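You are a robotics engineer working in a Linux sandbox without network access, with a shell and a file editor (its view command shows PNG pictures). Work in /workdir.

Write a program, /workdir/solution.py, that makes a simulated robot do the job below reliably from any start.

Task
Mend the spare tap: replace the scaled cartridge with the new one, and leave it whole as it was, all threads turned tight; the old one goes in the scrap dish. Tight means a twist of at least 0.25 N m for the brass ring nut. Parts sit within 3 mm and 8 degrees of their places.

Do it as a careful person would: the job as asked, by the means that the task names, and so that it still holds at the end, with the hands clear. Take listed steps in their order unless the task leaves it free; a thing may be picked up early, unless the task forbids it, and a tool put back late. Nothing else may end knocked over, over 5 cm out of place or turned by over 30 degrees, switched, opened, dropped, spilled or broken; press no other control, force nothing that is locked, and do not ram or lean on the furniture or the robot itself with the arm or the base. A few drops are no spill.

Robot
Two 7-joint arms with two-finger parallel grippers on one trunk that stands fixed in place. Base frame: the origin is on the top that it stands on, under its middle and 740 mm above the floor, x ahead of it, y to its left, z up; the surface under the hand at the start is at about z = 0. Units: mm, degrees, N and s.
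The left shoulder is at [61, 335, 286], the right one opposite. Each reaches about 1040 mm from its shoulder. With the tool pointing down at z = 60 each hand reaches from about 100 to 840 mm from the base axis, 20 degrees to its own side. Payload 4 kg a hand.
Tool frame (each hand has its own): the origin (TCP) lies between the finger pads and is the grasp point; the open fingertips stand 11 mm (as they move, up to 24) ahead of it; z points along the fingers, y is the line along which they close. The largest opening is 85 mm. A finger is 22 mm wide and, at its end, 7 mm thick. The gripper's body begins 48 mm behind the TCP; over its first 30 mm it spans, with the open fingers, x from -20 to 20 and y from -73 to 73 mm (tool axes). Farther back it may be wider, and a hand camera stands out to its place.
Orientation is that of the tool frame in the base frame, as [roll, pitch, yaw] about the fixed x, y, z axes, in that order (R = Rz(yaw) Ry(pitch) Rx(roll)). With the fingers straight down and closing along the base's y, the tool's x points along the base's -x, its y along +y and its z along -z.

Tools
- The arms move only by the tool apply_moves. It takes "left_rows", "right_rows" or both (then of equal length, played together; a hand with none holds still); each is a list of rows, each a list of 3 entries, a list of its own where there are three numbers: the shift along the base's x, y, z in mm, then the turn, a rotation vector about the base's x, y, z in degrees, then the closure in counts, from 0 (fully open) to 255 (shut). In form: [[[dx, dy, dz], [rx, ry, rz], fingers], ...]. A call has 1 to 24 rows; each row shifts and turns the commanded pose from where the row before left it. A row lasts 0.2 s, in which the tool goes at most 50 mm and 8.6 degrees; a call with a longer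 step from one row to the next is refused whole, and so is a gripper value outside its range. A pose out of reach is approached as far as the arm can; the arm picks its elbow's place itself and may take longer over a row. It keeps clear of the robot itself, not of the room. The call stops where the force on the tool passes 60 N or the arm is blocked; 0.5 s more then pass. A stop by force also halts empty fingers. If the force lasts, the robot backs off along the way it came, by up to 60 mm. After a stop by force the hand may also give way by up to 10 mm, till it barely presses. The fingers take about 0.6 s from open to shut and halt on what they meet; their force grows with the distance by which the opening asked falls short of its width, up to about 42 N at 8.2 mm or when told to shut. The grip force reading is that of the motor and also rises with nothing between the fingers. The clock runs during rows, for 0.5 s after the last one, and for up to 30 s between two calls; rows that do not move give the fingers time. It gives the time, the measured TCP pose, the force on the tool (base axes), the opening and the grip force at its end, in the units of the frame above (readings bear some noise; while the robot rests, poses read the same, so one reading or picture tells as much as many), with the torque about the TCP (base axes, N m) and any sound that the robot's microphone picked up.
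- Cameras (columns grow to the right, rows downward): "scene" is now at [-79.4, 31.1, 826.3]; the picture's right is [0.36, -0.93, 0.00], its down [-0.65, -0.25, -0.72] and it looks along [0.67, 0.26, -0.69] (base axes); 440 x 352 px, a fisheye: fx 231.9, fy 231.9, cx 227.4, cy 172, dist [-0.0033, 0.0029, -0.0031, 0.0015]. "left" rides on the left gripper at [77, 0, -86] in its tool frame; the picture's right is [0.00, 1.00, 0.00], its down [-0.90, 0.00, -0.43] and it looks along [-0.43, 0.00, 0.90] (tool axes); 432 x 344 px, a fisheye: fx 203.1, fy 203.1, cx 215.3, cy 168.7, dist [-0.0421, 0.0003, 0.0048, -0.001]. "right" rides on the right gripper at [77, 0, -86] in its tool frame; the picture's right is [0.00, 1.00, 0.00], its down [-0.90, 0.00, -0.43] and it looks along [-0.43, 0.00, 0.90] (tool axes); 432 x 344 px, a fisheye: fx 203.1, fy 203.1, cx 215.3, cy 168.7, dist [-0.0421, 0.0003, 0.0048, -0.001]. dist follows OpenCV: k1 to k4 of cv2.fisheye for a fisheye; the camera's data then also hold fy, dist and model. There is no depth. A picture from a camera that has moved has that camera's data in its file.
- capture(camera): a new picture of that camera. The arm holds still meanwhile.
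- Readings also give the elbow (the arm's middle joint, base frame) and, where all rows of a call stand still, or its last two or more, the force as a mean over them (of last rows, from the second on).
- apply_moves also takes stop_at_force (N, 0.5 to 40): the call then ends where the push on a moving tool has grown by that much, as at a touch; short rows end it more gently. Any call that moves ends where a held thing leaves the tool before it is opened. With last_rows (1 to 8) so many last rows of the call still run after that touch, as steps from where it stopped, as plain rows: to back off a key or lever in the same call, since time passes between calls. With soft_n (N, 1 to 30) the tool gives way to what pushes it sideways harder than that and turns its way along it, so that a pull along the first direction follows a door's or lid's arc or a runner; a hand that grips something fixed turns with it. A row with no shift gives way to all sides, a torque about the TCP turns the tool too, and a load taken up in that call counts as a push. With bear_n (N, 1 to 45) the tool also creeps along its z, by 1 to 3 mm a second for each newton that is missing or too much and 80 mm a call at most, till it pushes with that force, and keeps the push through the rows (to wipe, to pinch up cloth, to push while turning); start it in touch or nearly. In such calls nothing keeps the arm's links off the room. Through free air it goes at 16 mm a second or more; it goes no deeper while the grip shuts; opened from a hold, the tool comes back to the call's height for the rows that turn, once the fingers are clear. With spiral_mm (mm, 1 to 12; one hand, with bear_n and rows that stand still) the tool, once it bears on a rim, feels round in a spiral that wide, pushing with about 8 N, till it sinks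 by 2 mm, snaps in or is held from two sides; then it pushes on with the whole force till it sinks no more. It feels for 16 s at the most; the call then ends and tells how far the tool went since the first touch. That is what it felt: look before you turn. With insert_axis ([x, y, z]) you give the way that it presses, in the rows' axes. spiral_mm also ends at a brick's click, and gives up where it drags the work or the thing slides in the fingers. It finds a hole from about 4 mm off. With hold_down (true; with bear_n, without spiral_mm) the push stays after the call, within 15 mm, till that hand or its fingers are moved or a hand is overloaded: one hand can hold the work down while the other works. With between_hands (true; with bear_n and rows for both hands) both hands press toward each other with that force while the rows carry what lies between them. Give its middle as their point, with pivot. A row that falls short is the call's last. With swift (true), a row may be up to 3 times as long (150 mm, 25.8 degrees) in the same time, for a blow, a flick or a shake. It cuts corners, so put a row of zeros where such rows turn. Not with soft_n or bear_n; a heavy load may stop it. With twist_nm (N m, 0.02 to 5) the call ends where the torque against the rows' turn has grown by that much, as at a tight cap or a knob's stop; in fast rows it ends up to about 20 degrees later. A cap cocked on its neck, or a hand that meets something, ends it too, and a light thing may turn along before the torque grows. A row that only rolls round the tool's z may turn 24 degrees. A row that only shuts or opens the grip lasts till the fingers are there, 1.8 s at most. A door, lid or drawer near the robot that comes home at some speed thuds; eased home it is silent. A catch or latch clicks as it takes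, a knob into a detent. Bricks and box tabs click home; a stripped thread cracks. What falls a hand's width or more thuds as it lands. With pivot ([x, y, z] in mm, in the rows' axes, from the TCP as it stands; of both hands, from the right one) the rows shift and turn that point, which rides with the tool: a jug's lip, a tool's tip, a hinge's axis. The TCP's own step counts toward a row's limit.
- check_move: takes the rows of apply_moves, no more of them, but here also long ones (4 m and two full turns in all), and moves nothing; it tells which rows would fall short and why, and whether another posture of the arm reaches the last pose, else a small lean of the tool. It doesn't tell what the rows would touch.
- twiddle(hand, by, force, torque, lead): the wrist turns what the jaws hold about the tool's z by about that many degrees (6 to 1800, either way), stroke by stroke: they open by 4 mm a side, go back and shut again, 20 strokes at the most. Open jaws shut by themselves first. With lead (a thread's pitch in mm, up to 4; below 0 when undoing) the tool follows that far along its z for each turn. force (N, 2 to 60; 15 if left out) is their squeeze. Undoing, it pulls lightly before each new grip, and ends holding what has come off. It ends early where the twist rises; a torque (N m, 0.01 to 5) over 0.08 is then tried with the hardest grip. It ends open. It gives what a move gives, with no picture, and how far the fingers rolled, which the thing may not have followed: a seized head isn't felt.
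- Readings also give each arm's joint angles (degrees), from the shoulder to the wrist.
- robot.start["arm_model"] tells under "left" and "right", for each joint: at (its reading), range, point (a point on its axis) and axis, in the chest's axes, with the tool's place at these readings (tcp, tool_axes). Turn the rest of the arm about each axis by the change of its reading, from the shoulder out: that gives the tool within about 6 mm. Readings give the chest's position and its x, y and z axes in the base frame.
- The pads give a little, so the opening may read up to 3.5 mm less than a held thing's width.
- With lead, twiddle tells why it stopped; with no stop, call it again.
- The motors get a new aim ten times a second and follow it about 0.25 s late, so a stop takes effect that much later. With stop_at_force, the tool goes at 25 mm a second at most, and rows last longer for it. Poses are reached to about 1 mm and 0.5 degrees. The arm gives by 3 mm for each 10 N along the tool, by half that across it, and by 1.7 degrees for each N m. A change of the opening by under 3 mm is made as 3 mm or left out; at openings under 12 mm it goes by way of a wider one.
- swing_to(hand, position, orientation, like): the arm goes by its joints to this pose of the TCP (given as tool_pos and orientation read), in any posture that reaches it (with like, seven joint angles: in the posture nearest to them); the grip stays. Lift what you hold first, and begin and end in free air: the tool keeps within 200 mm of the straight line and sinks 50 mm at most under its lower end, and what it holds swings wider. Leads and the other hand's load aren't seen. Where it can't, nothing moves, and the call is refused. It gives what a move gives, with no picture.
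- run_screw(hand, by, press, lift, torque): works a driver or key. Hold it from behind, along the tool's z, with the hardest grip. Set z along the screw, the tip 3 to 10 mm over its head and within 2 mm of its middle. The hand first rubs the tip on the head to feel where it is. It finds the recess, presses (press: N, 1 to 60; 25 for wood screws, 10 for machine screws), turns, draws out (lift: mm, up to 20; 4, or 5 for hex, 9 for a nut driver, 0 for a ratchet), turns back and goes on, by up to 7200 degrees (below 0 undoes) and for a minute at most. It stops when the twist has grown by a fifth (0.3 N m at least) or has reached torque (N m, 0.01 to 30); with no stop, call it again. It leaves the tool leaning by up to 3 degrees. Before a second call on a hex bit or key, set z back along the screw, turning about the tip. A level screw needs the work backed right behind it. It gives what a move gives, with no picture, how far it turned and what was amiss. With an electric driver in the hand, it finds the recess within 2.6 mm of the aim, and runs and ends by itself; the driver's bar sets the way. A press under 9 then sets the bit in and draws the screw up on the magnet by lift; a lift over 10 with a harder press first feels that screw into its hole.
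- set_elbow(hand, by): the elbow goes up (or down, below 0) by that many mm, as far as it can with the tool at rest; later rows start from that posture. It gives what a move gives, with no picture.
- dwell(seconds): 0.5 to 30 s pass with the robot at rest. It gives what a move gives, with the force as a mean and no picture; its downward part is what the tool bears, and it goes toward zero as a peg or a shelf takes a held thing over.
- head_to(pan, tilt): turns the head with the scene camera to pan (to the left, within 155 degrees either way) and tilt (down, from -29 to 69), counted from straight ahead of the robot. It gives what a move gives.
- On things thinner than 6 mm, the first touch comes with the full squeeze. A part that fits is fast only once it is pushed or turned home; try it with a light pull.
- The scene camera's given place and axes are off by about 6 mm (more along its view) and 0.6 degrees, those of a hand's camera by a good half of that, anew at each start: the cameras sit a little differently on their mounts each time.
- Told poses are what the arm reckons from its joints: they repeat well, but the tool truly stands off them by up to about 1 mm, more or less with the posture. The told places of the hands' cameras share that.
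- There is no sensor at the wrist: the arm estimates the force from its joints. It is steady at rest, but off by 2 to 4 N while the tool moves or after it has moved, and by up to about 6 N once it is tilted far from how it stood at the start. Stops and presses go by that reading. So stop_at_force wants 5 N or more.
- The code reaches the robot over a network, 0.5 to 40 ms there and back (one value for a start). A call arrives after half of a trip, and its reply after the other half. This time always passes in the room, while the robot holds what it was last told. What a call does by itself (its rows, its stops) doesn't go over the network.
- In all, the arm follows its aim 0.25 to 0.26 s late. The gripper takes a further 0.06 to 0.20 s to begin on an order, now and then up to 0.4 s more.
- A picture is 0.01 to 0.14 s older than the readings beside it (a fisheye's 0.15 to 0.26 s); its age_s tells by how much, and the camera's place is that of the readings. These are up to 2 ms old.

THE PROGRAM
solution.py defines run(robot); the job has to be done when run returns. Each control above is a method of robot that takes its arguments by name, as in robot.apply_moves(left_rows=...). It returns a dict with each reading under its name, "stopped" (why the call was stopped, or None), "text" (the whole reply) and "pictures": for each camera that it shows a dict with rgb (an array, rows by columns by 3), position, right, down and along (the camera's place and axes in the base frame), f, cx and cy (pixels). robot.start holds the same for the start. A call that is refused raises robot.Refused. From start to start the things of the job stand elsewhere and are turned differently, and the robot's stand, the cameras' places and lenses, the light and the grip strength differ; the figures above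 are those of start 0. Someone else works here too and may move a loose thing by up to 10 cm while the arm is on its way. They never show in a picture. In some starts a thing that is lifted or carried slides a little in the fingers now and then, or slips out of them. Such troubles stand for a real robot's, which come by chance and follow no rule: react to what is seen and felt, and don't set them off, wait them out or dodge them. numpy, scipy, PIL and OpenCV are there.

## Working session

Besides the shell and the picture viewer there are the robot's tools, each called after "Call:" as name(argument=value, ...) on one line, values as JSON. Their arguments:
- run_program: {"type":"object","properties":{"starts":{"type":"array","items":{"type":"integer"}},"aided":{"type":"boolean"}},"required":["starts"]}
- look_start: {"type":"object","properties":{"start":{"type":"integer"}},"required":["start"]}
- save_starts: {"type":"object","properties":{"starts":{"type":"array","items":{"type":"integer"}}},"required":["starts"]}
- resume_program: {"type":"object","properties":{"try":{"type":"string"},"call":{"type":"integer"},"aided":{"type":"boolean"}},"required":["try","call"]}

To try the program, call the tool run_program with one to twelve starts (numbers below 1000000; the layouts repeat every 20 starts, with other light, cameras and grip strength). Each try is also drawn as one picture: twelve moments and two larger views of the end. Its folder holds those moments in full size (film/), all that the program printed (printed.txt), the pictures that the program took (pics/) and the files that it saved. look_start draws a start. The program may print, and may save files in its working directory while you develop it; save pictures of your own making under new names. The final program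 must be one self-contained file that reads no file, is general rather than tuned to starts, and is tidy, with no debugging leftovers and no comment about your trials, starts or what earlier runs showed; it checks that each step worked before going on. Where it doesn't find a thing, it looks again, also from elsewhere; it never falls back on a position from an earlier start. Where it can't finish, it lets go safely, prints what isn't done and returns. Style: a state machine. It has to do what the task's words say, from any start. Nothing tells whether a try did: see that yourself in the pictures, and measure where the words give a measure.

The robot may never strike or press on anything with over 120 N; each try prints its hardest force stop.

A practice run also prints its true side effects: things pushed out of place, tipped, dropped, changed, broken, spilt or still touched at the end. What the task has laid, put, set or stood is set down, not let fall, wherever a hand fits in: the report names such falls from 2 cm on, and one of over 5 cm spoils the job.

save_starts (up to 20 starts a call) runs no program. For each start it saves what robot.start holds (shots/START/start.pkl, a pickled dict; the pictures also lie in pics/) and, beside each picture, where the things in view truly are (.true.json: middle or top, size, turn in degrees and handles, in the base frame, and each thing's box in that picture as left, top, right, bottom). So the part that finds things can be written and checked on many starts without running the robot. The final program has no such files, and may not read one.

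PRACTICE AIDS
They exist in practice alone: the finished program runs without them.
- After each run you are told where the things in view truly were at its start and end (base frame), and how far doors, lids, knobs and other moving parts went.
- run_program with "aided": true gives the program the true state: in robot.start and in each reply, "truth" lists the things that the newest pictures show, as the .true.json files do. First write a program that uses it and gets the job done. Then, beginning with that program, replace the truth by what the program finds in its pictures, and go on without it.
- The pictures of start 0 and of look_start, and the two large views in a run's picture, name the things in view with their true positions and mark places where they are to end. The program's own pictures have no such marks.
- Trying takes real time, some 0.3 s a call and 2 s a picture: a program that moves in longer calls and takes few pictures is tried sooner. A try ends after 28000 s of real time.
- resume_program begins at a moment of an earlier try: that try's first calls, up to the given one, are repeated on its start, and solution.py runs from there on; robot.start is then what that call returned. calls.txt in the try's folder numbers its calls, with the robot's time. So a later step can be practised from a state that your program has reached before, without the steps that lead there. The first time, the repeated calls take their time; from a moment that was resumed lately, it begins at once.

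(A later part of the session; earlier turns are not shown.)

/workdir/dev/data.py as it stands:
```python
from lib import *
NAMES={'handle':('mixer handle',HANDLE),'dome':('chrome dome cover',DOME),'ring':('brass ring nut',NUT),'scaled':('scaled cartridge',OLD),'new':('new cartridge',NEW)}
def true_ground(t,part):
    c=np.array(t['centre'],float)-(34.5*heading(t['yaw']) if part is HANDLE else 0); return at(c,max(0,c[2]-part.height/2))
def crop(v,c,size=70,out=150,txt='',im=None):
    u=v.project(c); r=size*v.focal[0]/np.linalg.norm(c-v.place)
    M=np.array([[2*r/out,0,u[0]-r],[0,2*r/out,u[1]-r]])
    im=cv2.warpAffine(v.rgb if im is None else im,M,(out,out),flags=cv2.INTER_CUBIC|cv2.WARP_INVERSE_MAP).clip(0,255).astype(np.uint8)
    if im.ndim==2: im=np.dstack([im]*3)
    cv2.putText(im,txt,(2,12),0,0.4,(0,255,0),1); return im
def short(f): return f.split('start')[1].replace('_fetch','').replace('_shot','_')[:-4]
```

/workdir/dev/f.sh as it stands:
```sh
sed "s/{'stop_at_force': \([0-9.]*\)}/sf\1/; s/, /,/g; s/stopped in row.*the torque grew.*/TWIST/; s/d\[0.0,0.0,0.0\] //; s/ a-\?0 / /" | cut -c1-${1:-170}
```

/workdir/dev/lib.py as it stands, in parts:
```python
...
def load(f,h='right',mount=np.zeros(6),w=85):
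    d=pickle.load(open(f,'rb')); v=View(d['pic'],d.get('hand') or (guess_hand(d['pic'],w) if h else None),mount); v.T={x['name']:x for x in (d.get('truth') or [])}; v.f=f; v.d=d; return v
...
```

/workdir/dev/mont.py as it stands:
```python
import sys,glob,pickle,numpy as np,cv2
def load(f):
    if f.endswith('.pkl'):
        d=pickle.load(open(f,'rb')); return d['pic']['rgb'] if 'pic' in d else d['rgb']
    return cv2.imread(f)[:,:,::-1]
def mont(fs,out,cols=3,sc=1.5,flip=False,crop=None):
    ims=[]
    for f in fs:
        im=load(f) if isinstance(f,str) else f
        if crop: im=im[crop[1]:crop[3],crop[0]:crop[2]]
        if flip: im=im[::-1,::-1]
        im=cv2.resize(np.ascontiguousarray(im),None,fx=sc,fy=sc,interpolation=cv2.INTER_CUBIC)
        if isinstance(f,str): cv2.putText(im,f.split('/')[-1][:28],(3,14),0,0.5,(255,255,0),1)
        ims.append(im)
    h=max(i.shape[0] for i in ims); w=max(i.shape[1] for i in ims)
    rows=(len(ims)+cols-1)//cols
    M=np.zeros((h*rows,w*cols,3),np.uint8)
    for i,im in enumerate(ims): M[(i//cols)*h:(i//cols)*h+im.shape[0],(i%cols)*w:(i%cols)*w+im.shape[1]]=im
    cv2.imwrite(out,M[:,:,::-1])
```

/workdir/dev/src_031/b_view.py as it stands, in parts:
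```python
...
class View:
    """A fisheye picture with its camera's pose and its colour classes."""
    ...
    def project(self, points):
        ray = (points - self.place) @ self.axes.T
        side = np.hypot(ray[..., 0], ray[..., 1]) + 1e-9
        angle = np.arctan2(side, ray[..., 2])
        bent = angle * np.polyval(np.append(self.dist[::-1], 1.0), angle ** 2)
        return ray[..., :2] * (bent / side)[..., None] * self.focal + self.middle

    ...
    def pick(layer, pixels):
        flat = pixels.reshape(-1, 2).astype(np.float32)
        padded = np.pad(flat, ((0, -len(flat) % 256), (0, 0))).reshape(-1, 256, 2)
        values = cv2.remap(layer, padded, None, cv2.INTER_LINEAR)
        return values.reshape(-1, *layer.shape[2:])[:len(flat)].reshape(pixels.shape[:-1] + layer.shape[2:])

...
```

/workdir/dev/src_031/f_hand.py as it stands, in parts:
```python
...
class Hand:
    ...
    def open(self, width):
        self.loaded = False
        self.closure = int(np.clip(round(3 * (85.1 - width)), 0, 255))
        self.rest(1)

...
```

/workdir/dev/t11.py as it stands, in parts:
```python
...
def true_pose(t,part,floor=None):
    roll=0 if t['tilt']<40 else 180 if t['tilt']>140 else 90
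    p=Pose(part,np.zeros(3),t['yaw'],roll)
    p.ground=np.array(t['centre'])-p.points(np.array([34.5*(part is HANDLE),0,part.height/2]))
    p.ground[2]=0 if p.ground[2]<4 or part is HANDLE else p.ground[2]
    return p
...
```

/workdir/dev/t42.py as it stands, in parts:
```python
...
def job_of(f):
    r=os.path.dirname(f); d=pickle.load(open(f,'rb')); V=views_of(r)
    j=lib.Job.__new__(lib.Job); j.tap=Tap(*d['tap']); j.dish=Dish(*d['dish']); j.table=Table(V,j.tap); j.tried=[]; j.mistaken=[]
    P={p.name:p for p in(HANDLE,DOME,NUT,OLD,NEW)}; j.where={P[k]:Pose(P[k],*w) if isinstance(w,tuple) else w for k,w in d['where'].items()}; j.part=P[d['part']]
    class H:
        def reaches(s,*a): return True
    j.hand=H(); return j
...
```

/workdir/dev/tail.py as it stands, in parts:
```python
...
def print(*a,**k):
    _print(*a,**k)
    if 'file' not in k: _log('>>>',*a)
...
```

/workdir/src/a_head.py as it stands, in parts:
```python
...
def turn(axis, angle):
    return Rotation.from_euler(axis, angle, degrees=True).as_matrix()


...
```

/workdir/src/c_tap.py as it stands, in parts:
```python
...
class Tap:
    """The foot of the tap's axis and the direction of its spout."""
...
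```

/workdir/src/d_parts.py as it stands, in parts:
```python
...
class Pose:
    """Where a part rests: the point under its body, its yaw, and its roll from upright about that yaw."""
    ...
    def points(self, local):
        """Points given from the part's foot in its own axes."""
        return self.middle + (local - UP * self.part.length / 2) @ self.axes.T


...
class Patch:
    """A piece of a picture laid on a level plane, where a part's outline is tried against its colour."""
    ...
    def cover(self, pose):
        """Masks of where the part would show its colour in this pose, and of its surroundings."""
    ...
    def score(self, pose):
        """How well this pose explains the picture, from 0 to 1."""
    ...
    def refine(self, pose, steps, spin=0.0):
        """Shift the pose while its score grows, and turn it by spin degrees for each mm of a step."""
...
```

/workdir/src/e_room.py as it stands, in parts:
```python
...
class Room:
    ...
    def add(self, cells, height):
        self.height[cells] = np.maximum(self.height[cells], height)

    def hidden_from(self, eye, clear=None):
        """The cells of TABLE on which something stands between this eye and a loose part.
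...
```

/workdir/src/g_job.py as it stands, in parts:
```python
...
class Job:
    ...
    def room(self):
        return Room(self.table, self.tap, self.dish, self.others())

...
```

```bash
cd /workdir && grep -n -E ">>>|GRIP|TRUE|FOUND" runs/032_start351/log.txt | bash dev/f.sh 150 | awk -F: '$1>480 && $1<760' | head -60; cat dev/v.py | head -30; ls runs/032_start351/*.pkl | grep -E "search_handle" | head -8
```

```text
508:   GRIP -4 0.0 30.0 90.0  worth 39.5 tried 1
521:   TRUE dome cover [512.0,-368.0,19.0] yaw -2.0 tilt 0
522:   FOUND dome cover [([513.3,-368.6,0.0],0,0,0.96),([510.0,-369.2,0.0],-86,90,0.63),([510.0,-367.5,0.0],-105,90,0.63)] 1.4s
526:   TRUE dome cover [512.0,-368.0,19.0] yaw -2.0 tilt 0
527:   FOUND dome cover [([514.7,-368.5,0.0],0,0,0.96),([514.6,-368.6,0.0],0,0,0.96),([514.9,-368.7,0.0],0,0,0.96)] 1.4s
531:   TRUE dome cover [512.0,-368.0,19.0] yaw -2.0 tilt 0
532:   FOUND dome cover [([513.5,-367.9,0.0],0,0,0.69),([513.3,-368.1,0.0],0,0,0.69),([525.1,-362.0,0.0],150,90,0.38)] 1.4s
554:   TRUE dome cover [252.0,63.0,112.0] yaw 35.0 tilt 0
563:   GRIP 75 0.0 30.0 0.0  worth 39.4 tried 1
566:   TRUE handle [144.0,-113.0,18.0] yaw -104.0 tilt 0
567:   FOUND handle [([153.3,-80.0,0.0],-105,0,0.83),([137.1,-147.4,0.0],-116,270,0.43),([136.9,-146.6,0.0],-120,270,0.41)] 2.3s
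571:   TRUE handle [146.0,-174.0,18.0] yaw -101.0 tilt 0
572:   FOUND handle [([152.5,-134.9,0.0],-103,0,0.75),([144.2,-175.5,0.0],-102,270,0.51),([55.0,-8.6,8.0],120,180,0.48)] 3.0s
574:   GRIP 417 10.0 30.0 None  worth 17.3 tried 1
578:   TRUE handle [146.0,-194.0,18.0] yaw -101.0 tilt 0
579:   FOUND handle [([152.8,-160.4,0.0],-101,0,0.74),([153.8,-159.3,0.0],-104,180,0.6),([138.1,-227.7,0.0],-97,90,0.48)] 5.5s
580:   GRIP 419 20.0 30.0 None  worth 15.4 tried 1
586:   TRUE handle [146.0,-194.0,18.0] yaw -101.0 tilt 0
587:   FOUND handle [([152.9,-161.0,0.0],-101,0,0.92),([137.7,-227.2,0.0],-100,90,0.48),([148.9,-181.3,0.0],-105,180,0.4)] 4.7s
591:   TRUE handle [146.0,-194.0,18.0] yaw -101.0 tilt 0
592:   FOUND handle [([152.9,-160.4,0.0],-101,0,0.88),([87.3,-254.8,0.0],-134,90,0.43),([150.0,-163.2,0.0],-178,0,0.38)] 4.9s
595:   TRUE handle [146.0,-194.0,18.0] yaw -101.0 tilt 0
596:   FOUND handle [([89.3,-245.8,0.0],-130,180,0.51),([89.8,-244.5,0.0],-135,180,0.51),([152.3,-161.7,0.0],-134,0,0.27)] 4.7s
599:>>> INJECTED YAW -2.2086418428970163
609:   GRIP 468 0.0 30.0 0.0  worth 38.7 tried 1
613:   TRUE handle [164.0,-112.0,18.0] yaw -70.0 tilt 0
614:   FOUND handle [([152.6,-80.6,0.0],-70,0,0.89),([154.9,-82.3,0.0],-71,180,0.57),([57.0,-10.5,8.0],120,90,0.45)] 4.2s
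618:   TRUE handle [164.0,-112.0,18.0] yaw -70.0 tilt 0
619:   FOUND handle [([152.6,-80.0,0.0],-70,0,1.01),([152.9,-79.7,0.0],-70,0,1.01),([175.9,-139.4,0.0],-74,270,0.46)] 4.3s
622:   TRUE handle [164.0,-112.0,18.0] yaw -70.0 tilt 0
623:   FOUND handle [([152.6,-79.4,0.0],-71,0,0.82),([152.8,-79.7,0.0],-71,0,0.82),([49.9,-7.4,8.0],-130,180,0.5)] 4.7s
626:>>> INJECTED YAW -7.380430486156811
628:>>> offer (handle): the part slipped out of the fingers
632:   TRUE handle [248.0,-13.0,24.0] yaw -58.0 tilt 174
633:   FOUND handle [([261.4,-50.8,12.0],26,90,0.41),([223.7,16.9,12.0],4,180,0.38),([67.9,-264.7,0.0],-135,90,0.37)] 4.2s
635:   TRUE handle [248.0,-13.0,24.0] yaw -58.0 tilt 174
636:   FOUND handle [([279.7,-51.3,12.0],14,270,0.4),([146.7,-223.0,0.0],-150,90,0.23),([80.6,125.8,0.0],165,270,0.17)] 4.2s
639:   TRUE handle [248.0,-13.0,24.0] yaw -58.0 tilt 174
640:   FOUND handle [([80.6,-270.3,0.0],-73,180,0.47),([503.1,137.3,0.0],61,270,0.43),([520.0,200.1,0.0],-105,270,0.42)] 4.8s
642:   TRUE handle [248.0,-13.0,24.0] yaw -58.0 tilt 174
643:   FOUND handle [([270.9,-57.6,12.0],28,180,0.37),([243.5,-19.5,12.0],26,270,0.37),([289.9,-512.4,8.0],-77,270,0.22)] 4.3s
647:   TRUE handle [248.0,-13.0,24.0] yaw -58.0 tilt 174
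650:   TRUE handle [248.0,-13.0,24.0] yaw -58.0 tilt 174
668:>>> pick_off (handle): it is not on the tap
675:   TRUE handle [248.0,-13.0,24.0] yaw -58.0 tilt 174
676:   FOUND handle [([270.1,-60.1,12.0],31,270,0.38),([242.1,-15.1,12.0],26,270,0.37),([614.3,-323.8,0.0],-40,90,0.22)] 4.1s
679:   TRUE handle [248.0,-13.0,24.0] yaw -58.0 tilt 174
680:   FOUND handle [([279.7,-49.3,12.0],13,270,0.42),([150.6,-223.0,0.0],-150,90,0.2),([86.0,125.8,0.0],165,270,0.16)] 3.9s
682:   TRUE handle [248.0,-13.0,24.0] yaw -58.0 tilt 174
683:   FOUND handle [([518.7,142.3,0.0],-105,270,0.41),([262.5,-52.0,12.0],29,90,0.4),([223.6,16.9,12.0],2,180,0.37)] 4.4s
685:   TRUE handle [248.0,-13.0,24.0] yaw -58.0 tilt 174
686:   FOUND handle [([81.9,-271.2,0.0],-73,180,0.48),([44.3,13.1,8.0],-90,90,0.46),([505.7,198.3,0.0],-66,90,0.37)] 5.0s
717:>>> fetch (handle): it is out of reach
721:   TRUE handle [248.0,-13.0,24.0] yaw -58.0 tilt 174
722:   FOUND handle [([501.7,128.6,8.0],-69,90,0.38),([253.1,138.0,12.0],-135,90,0.33),([505.5,200.3,0.0],-65,90,0.26)] 4.6s
724:   TRUE handle [248.0,-13.0,24.0] yaw -58.0 tilt 174
725:   FOUND handle [([279.1,-48.2,12.0],11,270,0.42),([36.8,-73.7,0.0],103,90,0.29)] 2.4s
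727:   TRUE handle [248.0,-13.0,24.0] yaw -58.0 tilt 174
728:   FOUND handle [([518.8,142.9,0.0],-105,270,0.41),([261.3,-52.0,12.0],26,90,0.38),([222.3,16.9,12.0],4,180,0.36)] 4.6s
730:   TRUE handle [248.0,-13.0,24.0] yaw -58.0 tilt 174
import sys; sys.path.insert(0,'/workdir/dev')
from mont import *
import argparse
a=argparse.ArgumentParser(); a.add_argument('f',nargs='+'); a.add_argument('-o',default='pics/a.png'); a.add_argument('-c',type=int,default=3); a.add_argument('-s',type=float,default=1.3); a.add_argument('-n',action='store_true'); a.add_argument('-r',type=int,nargs=4)
x=a.parse_args(); mont(x.f,x.o,x.c,x.s,not x.n,x.r)
runs/032_start351/v1011_search_handle.pkl
runs/032_start351/v1014_search_handle.pkl
runs/032_start351/v1016_search_handle.pkl
runs/032_start351/v1018_search_handle.pkl
runs/032_start351/v580_search_handle.pkl
runs/032_start351/v582_search_handle.pkl
runs/032_start351/v585_search_handle.pkl
runs/032_start351/v587_search_handle.pkl
```

```bash
cd /workdir && cat dev/mont.py | head -30; sed -n 624,632p runs/032_start351/log.txt | cut -c1-300; rm -f pics/a.png; python3 dev/v.py runs/032_start351/v58{0,2,5,7}_search_handle.pkl runs/032_start351/v59*_pick_off_handle.pkl -c 3 -s 1.3
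```

```text
import sys,glob,pickle,numpy as np,cv2
def load(f):
    if f.endswith('.pkl'):
        d=pickle.load(open(f,'rb')); return d['pic']['rgb'] if 'pic' in d else d['rgb']
    return cv2.imread(f)[:,:,::-1]
def mont(fs,out,cols=3,sc=1.5,flip=False,crop=None):
    ims=[]
    for f in fs:
        im=load(f) if isinstance(f,str) else f
        if crop: im=im[crop[1]:crop[3],crop[0]:crop[2]]
        if flip: im=im[::-1,::-1]
        im=cv2.resize(np.ascontiguousarray(im),None,fx=sc,fy=sc,interpolation=cv2.INTER_CUBIC)
        if isinstance(f,str): cv2.putText(im,f.split('/')[-1][:28],(3,14),0,0.5,(255,255,0),1)
        ims.append(im)
    h=max(i.shape[0] for i in ims); w=max(i.shape[1] for i in ims)
    rows=(len(ims)+cols-1)//cols
    M=np.zeros((h*rows,w*cols,3),np.uint8)
    for i,im in enumerate(ims): M[(i//cols)*h:(i//cols)*h+im.shape[0],(i%cols)*w:(i%cols)*w+im.shape[1]]=im
    cv2.imwrite(out,M[:,:,::-1])
574 966 fetch:handle d[0.0, 0.0, 0.0] a0 g255  p [152.8, -79.7, 24.8] F [-0.2, -0.9, 1.8] Tz 0.06 w 48.0 j [61, 32, -12, 5]  
575 968 fetch:handle d[0.0, 0.0, 190.2] a0 g255  p [152.0, -80.3, 215.0] F [-0.2, 2.1, -1.5] Tz 0.13 w 48.0 j [31, 3, -40, 38]  
>>> INJECTED YAW -7.380430486156811
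576 970 offer:handle d[100.7, 142.7, 0.0] a20 g255  p [247.8, 55.5, 214.6] F [-1.0, -1.2, -0.2] Tz 0.14 w 0.0 j [37, 27, -39, 48] STOP ['heard: thud', 'stopped in row 5 (right hand): the held thing left the tool; the commanded pose is now the measured one']
>>> offer (handle): the part slipped out of the fingers
577 971 recover:handle d[0.0, 0.0, 0.0] a0 g207  p [247.8, 55.4, 214.5] F [-0.6, -0.9, -0.3] Tz 0.11 w 16.0 j [37, 27, -39, 48]  
578 972 search:handle d[0.0, 0.0, 0.0] a0 g0  p [247.8, 55.4, 214.5] F [-0.7, -0.8, -0.4] Tz 0.12 w 85.0 j [37, 27, -39, 48]  
579 974 search:handle d[2.2, -55.4, 135.5] a41 g0  p [250.7, 0.2, 350.7] F [-1.7, 1.9, -1.2] Tz 0.18 w 85.0 j [20, 16, -53, 97]  
   TRUE handle [248.0, -13.0, 24.0] yaw -58.0 tilt 174
```

View /workdir/pics/a.png

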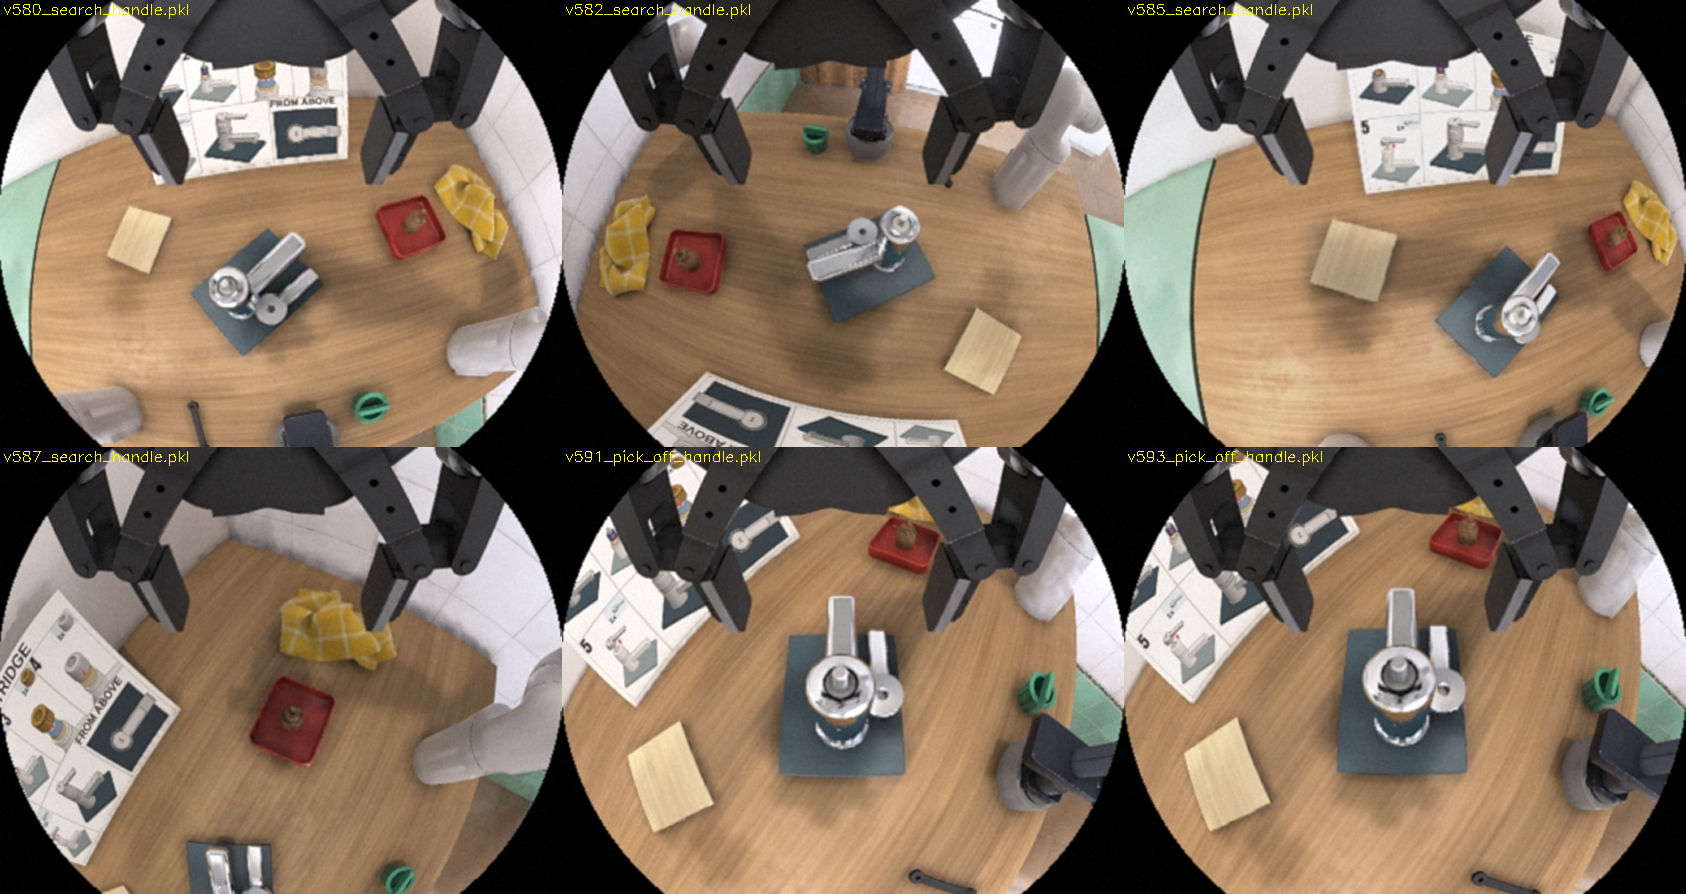

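```bash
cd /workdir && cat src/b_view.py src/c_tap.py && cat dev/t42.py
```

```text
# ---------------------------------------------------------------- pictures

WOOD = (0.26, 0.36)    # the table's log R/G and log G/B, which set the white balance


def blur(layer, sigma):
    return cv2.GaussianBlur(layer, (0, 0), sigma)


class View:
    """A fisheye picture with its camera's pose and its colour classes."""

    def __init__(self, picture, hand=None, mount=np.zeros(6)):
        self.rgb = picture["rgb"].astype(np.float32)
        self.focal = np.array([picture["f"], picture.get("fy", picture["f"])])
        self.middle = np.array([picture["cx"], picture["cy"]])
        self.dist = np.array(picture["dist"], float)
        self.told_place = np.array(picture["position"], float)
        u, _, vt = np.linalg.svd([picture["right"], picture["down"], picture["along"]])
        self.told_axes = u @ vt
        self.hand = hand
        self.remount(mount)

        smooth = blur(self.rgb, 0.7)
        red, green, blue = np.moveaxis(np.log(smooth + 6.0), 2, 0)
        ruddy, sallow, light = red - green, green - blue, smooth.mean(axis=2)
        woody = (np.abs(ruddy - WOOD[0]) < 0.18) & (np.abs(sallow - WOOD[1]) < 0.18) & (np.abs(light - 115) < 70)
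        if woody.sum() > 3000:
            ruddy, sallow = (hue - np.median(hue[woody]) + usual for hue, usual in zip((ruddy, sallow), WOOD))
        self.ruddy, self.sallow, self.light = ruddy.astype(np.float32), sallow.astype(np.float32), light
        ruddy, sallow = self.ruddy, self.sallow
        self.shade = np.log(light + 15.0)
        self.wood = ramp(ruddy, 0.06, 0.13) * ramp(ruddy, 0.56, 0.48) * ramp(sallow, 0.15, 0.22) * ramp(sallow, 0.62, 0.54)
        self.teal = ramp(ruddy, 0.05, -0.01) * ramp(sallow, -0.24, -0.16) * ramp(sallow, 0.14, 0.08) * ramp(light, 230, 200)
        self.red = ramp(ruddy - sallow, 0.2, 0.4)
        self.blue = ramp(sallow, 0.06, -0.12) * ramp(ruddy + sallow, 0.05, -0.2)
        self.brass = np.maximum(ramp(sallow, 0.46, 0.58), ramp(smooth[..., 1], 232, 246))
        palest = np.interp(light, [165, 250], [0.38, 0.125])    # the wood loses colour in a glare
        self.grey = ramp((ruddy + sallow) / palest, 1.2, 0.8) * np.maximum(ramp(ruddy, -0.07, -0.01), ramp(light, 170, 200))
        self.grey += (0.5 - self.grey) * ramp(light, 45, 25)

    @cached_property
    def mottled(self):
        """Brown like the wood, but deeper in colour, and spotted where the wood has a grain."""
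        brown = cv2.erode(self.wood.astype(np.float32), np.ones((3, 3)))
        depth = self.ruddy + self.sallow
        depth = brown * (depth - blur(depth * brown, 30) / (blur(brown, 30) + 1e-4))
        dy, dx = np.gradient(blur(depth, 0.7) - blur(depth, 2.5))
        xx, xy, yy = (blur(brown * product, 2.5) for product in (dx * dx, dx * dy, dy * dy))
        spots = np.sqrt(np.maximum((xx + yy) / 2 - np.hypot((xx - yy) / 2, xy), 0))
        usual = np.median(spots[brown > 0.9]) if brown.max() > 0.9 else 1.0
        sign = cv2.morphologyEx(np.log(spots / usual + 0.5) + 7 * blur(depth, 1), cv2.MORPH_CLOSE, np.ones((9, 9)))
        enough = np.maximum(0.55 * cv2.dilate(blur(sign, 2), np.ones((15, 15))), 1.1)
        return (self.wood * ramp(sign - enough, 0.0, 0.4)).astype(np.float32)

    def remount(self, mount):
        """Correct the told pose by a shift and a turn in the camera's own axes."""
        self.place = self.told_place + mount[:3] @ self.told_axes
        self.axes = cv2.Rodrigues(np.radians(mount[3:6]))[0] @ self.told_axes

    def project(self, points):
        ray = (points - self.place) @ self.axes.T
        side = np.hypot(ray[..., 0], ray[..., 1]) + 1e-9
        angle = np.arctan2(side, ray[..., 2])
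        bent = angle * np.polyval(np.append(self.dist[::-1], 1.0), angle ** 2)
        return ray[..., :2] * (bent / side)[..., None] * self.focal + self.middle

    @staticmethod
    def pick(layer, pixels):
        flat = pixels.reshape(-1, 2).astype(np.float32)
        padded = np.pad(flat, ((0, -len(flat) % 256), (0, 0))).reshape(-1, 256, 2)
        values = cv2.remap(layer, padded, None, cv2.INTER_LINEAR)
        return values.reshape(-1, *layer.shape[2:])[:len(flat)].reshape(pixels.shape[:-1] + layer.shape[2:])

    def read(self, layer, points):
        return self.pick(layer, self.project(points))

    def shows(self, points):
        """Which points lie in the picture and are not behind the gripper."""
        pixels = self.project(points)
        seen = (np.hypot(*np.moveaxis((pixels - self.middle) / self.focal, -1, 0)) < 1.02)
        seen &= (pixels > 4).all(-1) & (pixels < np.array(self.rgb.shape[1::-1]) - 5).all(-1)
        if self.hand is None:
            return seen
        tcp, axes, opening = self.hand
        eye = (self.place - tcp) @ axes
        ray = (points - self.place) @ axes
        for x in (-20.0, -12.0, 0.0, 12.0, 20.0):
            share = (x - eye[0]) / np.minimum(ray[..., 0], -1e-6)
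            side = np.abs(eye[1] + share * ray[..., 1]) - opening / 2
            ahead = eye[2] + share * ray[..., 2]
            tip = fingertip(opening) + 3.0
            finger = (abs(x) < 15) & (ahead < tip) & (side > -2) & (side < 13 + 0.55 * (tip - ahead))
            links = (ahead < tip - 42) & (side > 0.6 * (ahead - tip + 42)) & (side < 45)
            palm = (ahead < -46) & (side < 45)
            seen &= ~((finger | links | palm) & (share < 1.0))
        return seen


def fingertip(opening):
    """How far the fingertips stand ahead of the TCP."""
    return float(np.interp(opening, [0, 35, 50, 62, 74, 85], [24, 23.6, 21.5, 19, 15.5, 11]))


class Grid:
    """Square cells on a level plane."""

    def __init__(self, low, high, cell):
        self.low, self.cell = np.array(low[:2], float), cell
        x, y = (np.arange(low[i], high[i], cell) for i in (0, 1))
        self.xy = np.stack(np.meshgrid(x, y, indexing="ij"), -1)

    def points(self, z):
        return np.dstack([self.xy, np.full(self.xy.shape[:2], float(z))])

    def index(self, points):
        index = np.rint((points[..., :2] - self.low) / self.cell).astype(int)
        index = np.clip(index, 0, np.array(self.xy.shape[:2]) - 1)
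        return index[..., 0], index[..., 1]

    def box(self, middle, yaw, size):
        return (np.abs((self.xy - middle[:2]) @ turn("z", yaw)[:2, :2]) <= np.array(size) / 2).all(axis=2)

    def disc(self, middle, radius):
        return np.linalg.norm(self.xy - middle[:2], axis=2) <= radius


TABLE = Grid((-40, -620), (720, 520), 4.0)


def rim_points(size, yaw, step, margin=0.0):
    """Points round a level rectangle about the origin, and their outward normals."""
    points, normals = [], []
    for quarter in range(4):
        out, along = heading(yaw + 90 * quarter), heading(yaw + 90 * quarter + 90)
        half = size[1 - quarter % 2] / 2 - margin
        for offset in np.linspace(-half, half, int(2 * half / step) + 1):
            points.append(out * size[quarter % 2] / 2 + along * offset)
            normals.append(out)
    return np.array(points), np.array(normals)


def find_rectangle(inside, outside, size, gap):
    """The middle, yaw and score of the rectangle on TABLE that best parts two classes."""
    reach = int((np.hypot(*size) / 2 + gap) / TABLE.cell) + 2
    best = (0.0, None, 0.0)
    for yaw in np.arange(0.0, 180.0, 4.0):
        points, normals = rim_points(size, yaw, 6.0, 8.0)
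        shares = []
        for layer, side in ((inside, -gap), (outside, gap)):
            kernel = np.zeros((2 * reach + 1,) * 2, np.float32)
            index = np.rint((points + side * normals)[:, :2] / TABLE.cell).astype(int) + reach
            np.add.at(kernel, tuple(index.T), 1.0 / len(points))
            shares.append(cv2.filter2D(layer.astype(np.float32), -1, kernel, borderType=cv2.BORDER_CONSTANT))
        score = blur(shares[0] * shares[1], 1.0)
        cell = np.unravel_index(score.argmax(), score.shape)
        if score[cell] > best[0]:
            best = (float(score[cell]), at(TABLE.xy[cell], 0), yaw)
    return best


def table_layer(views, name, z):
    """The most that any of the views shows of a colour class on each cell of TABLE."""
    points = TABLE.points(z)
    return np.max([view.read(getattr(view, name), points) * view.shows(points) for view in views], axis=0)


# ---------------------------------------------------------------- the tap

PLATE_SIZE, PLATE_EDGE, PLATE_TOP, PLATE_OFFSET = (180.0, 140.0), 8.0, 12.0, 30.0
DOTS_HEIGHT, DOTS_APART = 154.3, 8.0


@dataclass
class Tap:
    """The foot of the tap's axis and the direction of its spout."""
    place: np.ndarray
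    yaw: float

    def plate_middle(self):
        return self.place + PLATE_OFFSET * heading(self.yaw)

    def reversed(self):
        """The other pose that has its plate in the same place."""
        return Tap(2 * self.plate_middle() - self.place, self.yaw + 180)

    def outline(self, eye):
        """Points where the plate ends against the table for this eye, and their normals."""
        points, normals = rim_points(PLATE_SIZE, self.yaw, 5.0, 8.0)
        points = points + self.plate_middle()
        facing = ((eye - points) * normals).sum(axis=1) > 0
        return points + np.where(facing, 0.0, PLATE_EDGE)[:, None] * UP, normals

    def hides(self, eye, points):
        """Which points the tap's body, spout or lever may cover."""
        hidden = np.zeros(points.shape[:-1], bool)
        along, across = heading(self.yaw), heading(self.yaw + 90)
        for z in np.arange(10.0, 175.0, 8.0):
            share = (z - eye[2]) / (points[..., 2] - eye[2])
            spot = eye + share[..., None] * (points - eye) - self.place
            u, v = spot @ along, spot @ across
            hidden |= np.hypot(u, v) < 31
            if 55 < z < 100 or z > 145:
                hidden |= (u > 0) & (u < (138 if z < 100 else 99)) & (np.abs(v) < 19)
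        return hidden


def find_tap(views, like=0.0):
    """A rough pose of the tap, from its dark plate on the table, or None.

    Of the two ways that the spout may point, it is the one nearer to the yaw given.
    """
    score, middle, yaw = find_rectangle(table_layer(views, "teal", PLATE_EDGE), table_layer(views, "wood", 0), PLATE_SIZE, 8.0)
    yaw = like + wrap(2 * (yaw - like)) / 2
    return Tap(middle - PLATE_OFFSET * heading(yaw), yaw) if score > 0.25 else None


def dot_contrast(views, tap):
    """How plainly the handle's red and blue dots show over the axis of this pose."""
    spots = Grid(tap.place - 8, tap.place + 9, 1.0).points(DOTS_HEIGHT)
    aside = DOTS_APART / 2 * heading(tap.yaw + 90)
    return sum((view.read(view.ruddy, spots - aside) - view.read(view.ruddy, spots + aside)).max() for view in views)


def plate_edges(view, tap, reach):
    """Where the plate's outline is seen: the points' numbers, their pixels and normals."""
    points, normals = tap.outline(view.place)
    pixels = view.project(points)
    tangent = view.project(points + np.cross(UP, normals)) - pixels
    across = tangent[:, ::-1] * [1, -1] / np.linalg.norm(tangent, axis=1)[:, None]
    across *= np.sign(((view.project(points + normals) - pixels) * across).sum(axis=1))[:, None]
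    steps = np.arange(-reach - 4, reach + 4.01, 0.25)
    lines = pixels[:, None] + steps[:, None] * across[:, None]
    teal, wood = view.pick(view.teal, lines), view.pick(view.wood, lines)
    red = view.pick(view.rgb, lines) @ np.array([1.0, 0.0, -0.7], np.float32)
    slope = (red[:, 20:-12] - red[:, 12:-20]) * teal[:, :-32] * np.maximum(wood[:, 32:], 0.3)
    clear = np.ones(len(points), bool)
    for side in (-6.0, 6.0):
        clear &= view.shows(points + side * normals) & ~tap.hides(view.place, points + side * normals)
    numbers, found = [], []
    for i in np.flatnonzero(clear & (slope.max(axis=1) > 5)):
        stretch = red[i, slope[i].argmax():][2:31]
        low, high = stretch[:3].mean(), stretch[-3:].mean()
        if high - low > 12:
            bright = np.clip((stretch - low) / (high - low), -0.1, 1.1)
            offset = steps[slope[i].argmax() + 30] + 0.125 - 0.25 * bright.sum()
            numbers.append(i)
            found.append(pixels[i] + offset * across[i])
    return numbers, np.reshape(found, (-1, 2)), across[numbers]


def fit_tap(views, tap, mount=None):
    """Refine the tap's pose on the plate's edges, and the camera's mount if one is given.

    Returns the pose, or None if the edges do not bear it out, and the mount.
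    """
    state = np.concatenate([tap.place[:2], [tap.yaw, 0.0], [] if mount is None else mount])

    def pose(values):
        if mount is not None:
            for view in views:
                view.remount(values[4:])
        return Tap(at(values, 0), values[2])

    def misses(values, edges):
        guess = pose(values)
        return np.concatenate([
            ((view.project(guess.outline(view.place)[0][numbers]) - pixels) * across).sum(axis=1) + values[3]
            for view, (numbers, pixels, across) in zip(views, edges)])

    def cost(values, edges):
        prior = values[3:] / np.array([0.5, 3, 3, 3, 0.4, 0.4, 0.4])[:len(values) - 3]
        return np.concatenate([misses(values, edges), 0.5 * prior])

    for reach in (9, 4, 2):
        edges = [plate_edges(view, pose(state), reach) for view in views]
        if sum(len(numbers) for numbers, _, _ in edges) < 20:
            return None, mount
        state = least_squares(cost, state, args=(edges,), loss="cauchy", f_scale=reach / 5, max_nfev=20).x
    fitting = np.abs(misses(state, edges)) < 0.8
    normals = rim_points(PLATE_SIZE, 0, 5.0, 8.0)[1][np.concatenate([numbers for numbers, _, _ in edges]).astype(int)]
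    if np.abs(normals[fitting, :2]).sum(axis=0).min() < 8 * len(views) or fitting.mean() < 0.7:
        return None, mount
    return pose(state), (None if mount is None else state[4:])

# offline grip plans for a saved fetch view
from t37 import *
import lib
for f in sorted(glob.glob('/workdir/src/[f-g]_*.py')): exec(compile(open(f).read(),f,'exec'),lib.__dict__)
def job_of(f):
    r=os.path.dirname(f); d=pickle.load(open(f,'rb')); V=views_of(r)
    j=lib.Job.__new__(lib.Job); j.tap=Tap(*d['tap']); j.dish=Dish(*d['dish']); j.table=Table(V,j.tap); j.tried=[]; j.mistaken=[]
    P={p.name:p for p in(HANDLE,DOME,NUT,OLD,NEW)}; j.where={P[k]:Pose(P[k],*w) if isinstance(w,tuple) else w for k,w in d['where'].items()}; j.part=P[d['part']]
    class H:
        def reaches(s,*a): return True
    j.hand=H(); return j
if __name__=='__main__':
  for f in sys.argv[1:]:
    j=job_of(f); p=j.where[j.part]; R=j.room(); print(short(f),p.ground,p.yaw,p.roll,'to tap',round(bearing(j.tap.place-p.ground)),round(apart(j.tap.place,p.ground)))
    for k in range(4):
        t0=time.time(); g=j.plan_grip(p); pl=p.grip(g.phi,g.tilt)
        print('   ',round(g.phi),g.tilt,g.slack,g.second,'end' if p.endwise(g.phi) else '','worth',round(R.grip_worth(p,g),1),'gap',[float(R.hand_gap(pl,g.phi,g.tilt,g.opening(p),o).round()) for o in(23,0)],round(time.time()-t0,2))
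```

```bash
cd /workdir && cat dev/t37.py | head -30; cat > dev/t43.py <<'E'
from t42 import *
f=sys.argv[1]; j=job_of(f); d=pickle.load(open(f,'rb'))
v=View(d['pic'],d['hand'],d['mount'])
hid=j.room().hidden_from(v.place)
g=np.array([float(x) for x in sys.argv[2].split(',')])
P=Patch(v,j.part,g[:3],hid)
p=Pose(j.part,g[:3],g[3],g[4]); print('score',P.score(p)); q=P.refine(p,(2.5,1.2,.6),2.); print(q.ground,q.yaw,q.score)
c,a=P.cover(q)
pts=P.grid.points(20); im=v.pick(v.rgb,v.project(pts))
t=lambda x:np.dstack([x*255]*3)
M=np.hstack([im,t(P.inside),t(P.outside),np.dstack([c*255,a*255,P.shown*255])]).astype(np.uint8)
cv2.imwrite('pics/a.png',cv2.resize(M[:,:,::-1],None,fx=2,fy=2))
E
export PYTHONPATH=dev:$PYTHONPATH; rm pics/a.png; python3 dev/t43.py runs/032_start351/v580_search_handle.pkl 229.7,16.3,12,-58,180
```

```text
from t11 import *
def views_of(r):
    st=pickle.load(open(r+'/start.pkl','rb'))
    V=[View(st['pictures']['scene'])]+[View(st['pictures'][h],hand_of(st,h)) for h in('left','right')]
    fs=sorted(glob.glob(r+'/v*survey*.pkl'))[-4:]+sorted(glob.glob(r+'/v*calib*.pkl'))[-5:][:2]
    m=pickle.load(open(sorted(glob.glob(r+'/v*search*.pkl'))[0],'rb'))['mount']
    return V+[load(f,mount=m) for f in fs]
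def tap_of(V): return true_tap(next(v.T for v in V[3:] if 'spare mixer tap' in v.T))
def top(v,layer=None):
    P=TABLE.points(0); return (v.read(v.rgb if layer is None else layer,P)*v.shows(P)[...,None])[::-1,::-1].astype(np.uint8)
if __name__=='__main__':
    V=views_of(sys.argv[1]); ims=[]
    for v in V: ims.append(top(v))
    for v in V:
        s,b=bare_in(v); ims.append(np.dstack([s*80+b*170]*3)[::-1,::-1].astype(np.uint8))
    ims=ims[0:5]+ims[9:14]+ims[5:9]+[ims[0]*0]+ims[14:]
    T=Table(V,tap_of(V)); ims.append(np.dstack([T.bare*200,T.floor*20,np.minimum(T.height,255)])[::-1,::-1].astype(np.uint8))
    mont(ims,'pics/a.png',5,1)
score 0.3288569165788458
[228.5  15.7  12. ] -54.4 0.35674750118866677
```

View /workdir/pics/a.png

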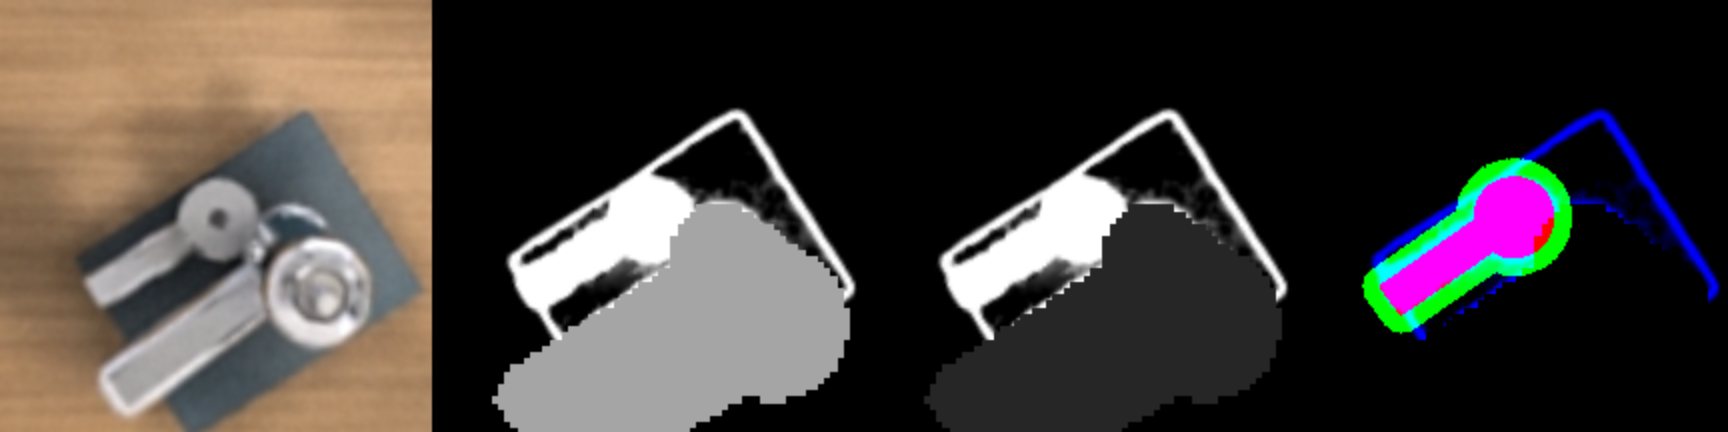

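```bash
cd /workdir && cat dev/t11.py | head -40; echo ------; cat dev/t35.py; echo -----; cat dev/t39.py | head -40; ls runs | sed 's/_.*//' | uniq -c | tail -12
```

```text
from data import *
_T={}
def table_of(r):
    if r not in _T:
        s=int(r.split('start')[1])
        st=pickle.load(open(r+'/start.pkl','rb')) if os.path.exists(r+'/start.pkl') else start(s) if s<20 else None
        V=[View(st['pictures']['scene'])]+[View(st['pictures'][h],hand_of(st,h)) for h in('left','right')] if st else []
        W=[load(f) for f in sorted(glob.glob(r+'/v*survey*.pkl'))+sorted(glob.glob(r+'/v*calib*.pkl'))[-5:]]; _T[r]=Table(V+W,Tap(*W[-1].d['tap']))
    return _T[r]
def context(v,d,key):
    hidden=np.zeros(TABLE.xy.shape[:2],bool); P=TABLE.points(20)
    if d['tap']: hidden|=Tap(*d['tap']).hides(v.place,P)
    return hidden
def find_part(*a):
    Q=find_poses(*a); 
    if Q: Q[0].next=next((q.score for q in Q if q.roll!=Q[0].roll or apart(q.ground,Q[0].ground)>15),0)
    return Q[0] if Q else None
def true_pose(t,part,floor=None):
    roll=0 if t['tilt']<40 else 180 if t['tilt']>140 else 90
    p=Pose(part,np.zeros(3),t['yaw'],roll)
    p.ground=np.array(t['centre'])-p.points(np.array([34.5*(part is HANDLE),0,part.height/2]))
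    p.ground[2]=0 if p.ground[2]<4 or part is HANDLE else p.ground[2]
    return p
def cases():
    for r in sorted(glob.glob('runs/020_start*'))+['runs/017_start1']+sorted(glob.glob('runs/02[2-9]_start*'))+sorted(glob.glob('runs/0[3-9]?_start*')):
        for f in sorted(glob.glob(r+'/v*fetch*.pkl')+glob.glob(r+'/v*shot*.pkl')):
            if FILTER and not any(k in f for k in FILTER): continue
            d=pickle.load(open(f,'rb'))
            if d['load']: continue
            key=f.split('_')[-1][:-4]; name,part=NAMES[key]; t={x['name']:x for x in d['truth'] or []}.get(name)
            if r>'runs/023':
                if not t: continue
                p=true_pose(t,part)
            elif 'where' in d:
                w=d['where'][part.name]
                if isinstance(w,str): continue
                p=Pose(part,np.array(w[0]),w[1],w[2])
                if t:
                    if part is HANDLE: p.yaw=t['yaw']
                    p.ground[:2]+=(t['centre']-p.points(np.array([34.5*(part is HANDLE),0,part.height/2])))[:2]
------
# replay sequences with fusion.  args: shard nshards
from t11 import *
import collections
out=[]; sh,ns=int(sys.argv[1]),int(sys.argv[2]); pat=sys.argv[3] if len(sys.argv)>3 else 'runs/02[3-9]_start*'
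for r in sorted(glob.glob(pat))[sh::ns]:
    prev={}; cnt=collections.Counter()
    for f in sorted(glob.glob(r+'/v*fetch*.pkl')+glob.glob(r+'/v*search*.pkl'),key=lambda f:int(os.path.basename(f)[1:].split('_')[0])):
        d=pickle.load(open(f,'rb'))
        if d['load']: continue
        key=f.split('_')[-1][:-4]; name,part=NAMES[key]; t={x['name']:x for x in d['truth'] or []}.get(name)
        if not t or t['centre'][2]>60: continue
        p=true_pose(t,part); tk=(key,tuple(np.round(np.array(t['centre'])/4)),p.roll)
        v=load(f,mount=d['mount'])
        if 'fetch' in f and apart(v.hand[0],p.ground)>80 or not v.shows(p.middle): continue
        cnt[tk]+=1; cnt[key]+=1
        if cnt[tk]>7 or cnt[key]>40 or p.roll==0 and part in (NEW,NUT,DOME) and cnt[key]<4 and int(r.split('start')[1])%3: continue
        hid=context(v,d,0); fl=table_of(r).floor; t0=time.process_time()
        exp=prev[key][1] if key in prev and prev[key][0]==tk else None
        Q=sorted(find_poses(v,part,hid,TABLE.disc(p.ground,130),fl,exp),key=lambda q:-q.score)
        q=Q[0] if Q else None
        prev[key]=(tk,q if q and q.score>0.33 else None)
        ok=q and apart(q.ground,p.ground)<10
        out.append((f,key,p.roll,bool(exp),v.hand[0][2],q and (q.roll,(q.ground-p.ground)[:2],wrap(q.yaw-p.yaw),q.score),time.process_time()-t0))
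    pickle.dump(out,open(f'dev/t35_{sh}.pkl','wb'))
print('done')
-----
# raw scores of each roll for nut and dome
from t11 import *
import collections
def build():
    out=[]
    for r in sorted(glob.glob('runs/02[3-9]_start*')+glob.glob('runs/03?_start*')):
        cnt=collections.Counter(); last={}
        for f in sorted(glob.glob(r+'/v*fetch_ring.pkl')+glob.glob(r+'/v*fetch_dome.pkl')):
            d=pickle.load(open(f,'rb')); key=f.split('_')[-1][:-4]; name,part=NAMES[key]; t={x['name']:x for x in d['truth'] or []}.get(name)
            if t and t['centre'][2]<60: p=true_pose(t,part)
            elif '030_start315' in f and key=='ring': w=d['where'][part.name]; p=Pose(part,w[0],0,180)
            else: continue
            if apart(d['hand'][0],p.ground)>80: continue
            cnt[key,p.roll]+=1
            if cnt[key,p.roll]>(3 if p.roll==0 else 24): continue
            out.append((f,key,p.ground,p.yaw,p.roll))
    return out
if not os.path.exists('dev/t39.pkl'): pickle.dump(build(),open('dev/t39.pkl','wb'))
C=pickle.load(open('dev/t39.pkl','rb'))
def run(key,rolls=(0,180)):
    R=collections.defaultdict(list); rng=np.random.default_rng(0)
    for f,k,g,yaw,roll in C:
        if k!=key or roll not in rolls: continue
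        part=NAMES[k][1]; d=pickle.load(open(f,'rb')); v=load(f,mount=d['mount']); z=v.hand[0][2]
        seed=Pose(part,g+at(rng.uniform(-3,3,2),0)); P=Patch(v,part,seed.ground,context(v,d,0))
        q=P.sight(seed,None); W=seed.ways(); s={r:max(e for w,e in zip(W,q.evidence) if w.roll==r) for r in(0,90,180)}
        R[roll,0 if z>150 else 1 if z>55 else 2].append((s[roll],s[roll]-max(s[r] for r in s if r!=roll),s[roll]-s[180-roll if roll!=90 else 0],f))
    for k in sorted(R):
        A=np.array([x[:3] for x in R[k]]); print(key,k,len(A),'score',np.percentile(A[:,0],[0,10,50]),'lead',np.percentile(A[:,1],[0,10,50]),'flip lead',np.percentile(A[:,2],[0,10,50]),short(min(R[k],key=lambda x:x[1])[3]),flush=True)
if __name__=='__main__': run(sys.argv[1],(0,90,180))
      3 021
      3 022
      4 023
     12 024
      4 025
     12 026
      8 027
     12 028
      4 029
     12 030
      8 031
     10 032
```

```bash
cd /workdir && cat > dev/t44.py <<'E'
# list of landings (first search view after a slip)
from t11 import *
import collections
out=[]
for r in sorted(glob.glob('runs/02[3-9]_start*')+glob.glob('runs/03?_start*')):
    last={}
    for f in sorted(glob.glob(r+'/v*search*.pkl')+glob.glob(r+'/v*fetch*.pkl'),key=lambda f:int(os.path.basename(f)[1:].split('_')[0])):
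        d=pickle.load(open(f,'rb')); key=f.split('_')[-1][:-4]
        if key not in NAMES or d['load']: continue
        name,part=NAMES[key]; t={x['name']:x for x in d['truth'] or []}.get(name)
        if not t or t['centre'][2]>60: continue
        p=true_pose(t,part); tap=Tap(*d['tap']); u=(p.ground-tap.place)@turn('z',tap.yaw)
        out.append((f,key,p.ground,p.yaw,p.roll,u[:2],t['tilt']))
pickle.dump(out,open('dev/t44.pkl','wb'))
seen=set()
for f,key,g,yaw,roll,u,tilt in out:
    if abs(u[0]-30)<115 and abs(u[1])<95:
        k=(os.path.dirname(f),key,tuple(np.round(g[:2]/15)),roll)
        if k not in seen: seen.add(k); print(short(f),key,np.round(u),roll,tilt,sum(1 for o in out if (os.path.dirname(o[0]),o[1],tuple(np.round(o[2][:2]/15)),o[4])==k))
E
export PYTHONPATH=dev:$PYTHONPATH; python3 dev/t44.py
```

```text
101/v040_search_handle handle [-83.  75.] 180 174 4
112/v074_search_handle handle [ 26. -87.] 180 155 7
109/v237_search_scaled scaled [125. -93.] 0 0 4
11/v165_search_scaled scaled [ 64. -49.] 90 90 16
117/v162_search_scaled scaled [104. -51.] 0 0 7
315/v184_search_new new [-42. -22.] 0 0 5
315/v173_search_ring ring [30. 63.] 0 0 98
336/v068_search_dome dome [-9. 56.] 0 0 13
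336/v426_dome dome [-9. 56.] 0 0 34
315/v237_search_ring ring [29. 61.] 0 0 4
336/v068_search_dome dome [-11.  57.] 0 0 5
341/v211_search_scaled scaled [ 94. -40.] 0 0 24
349/v174_search_scaled scaled [ 60. -46.] 0 0 7
351/v580_search_handle handle [ 26. -44.] 180 174 72
```

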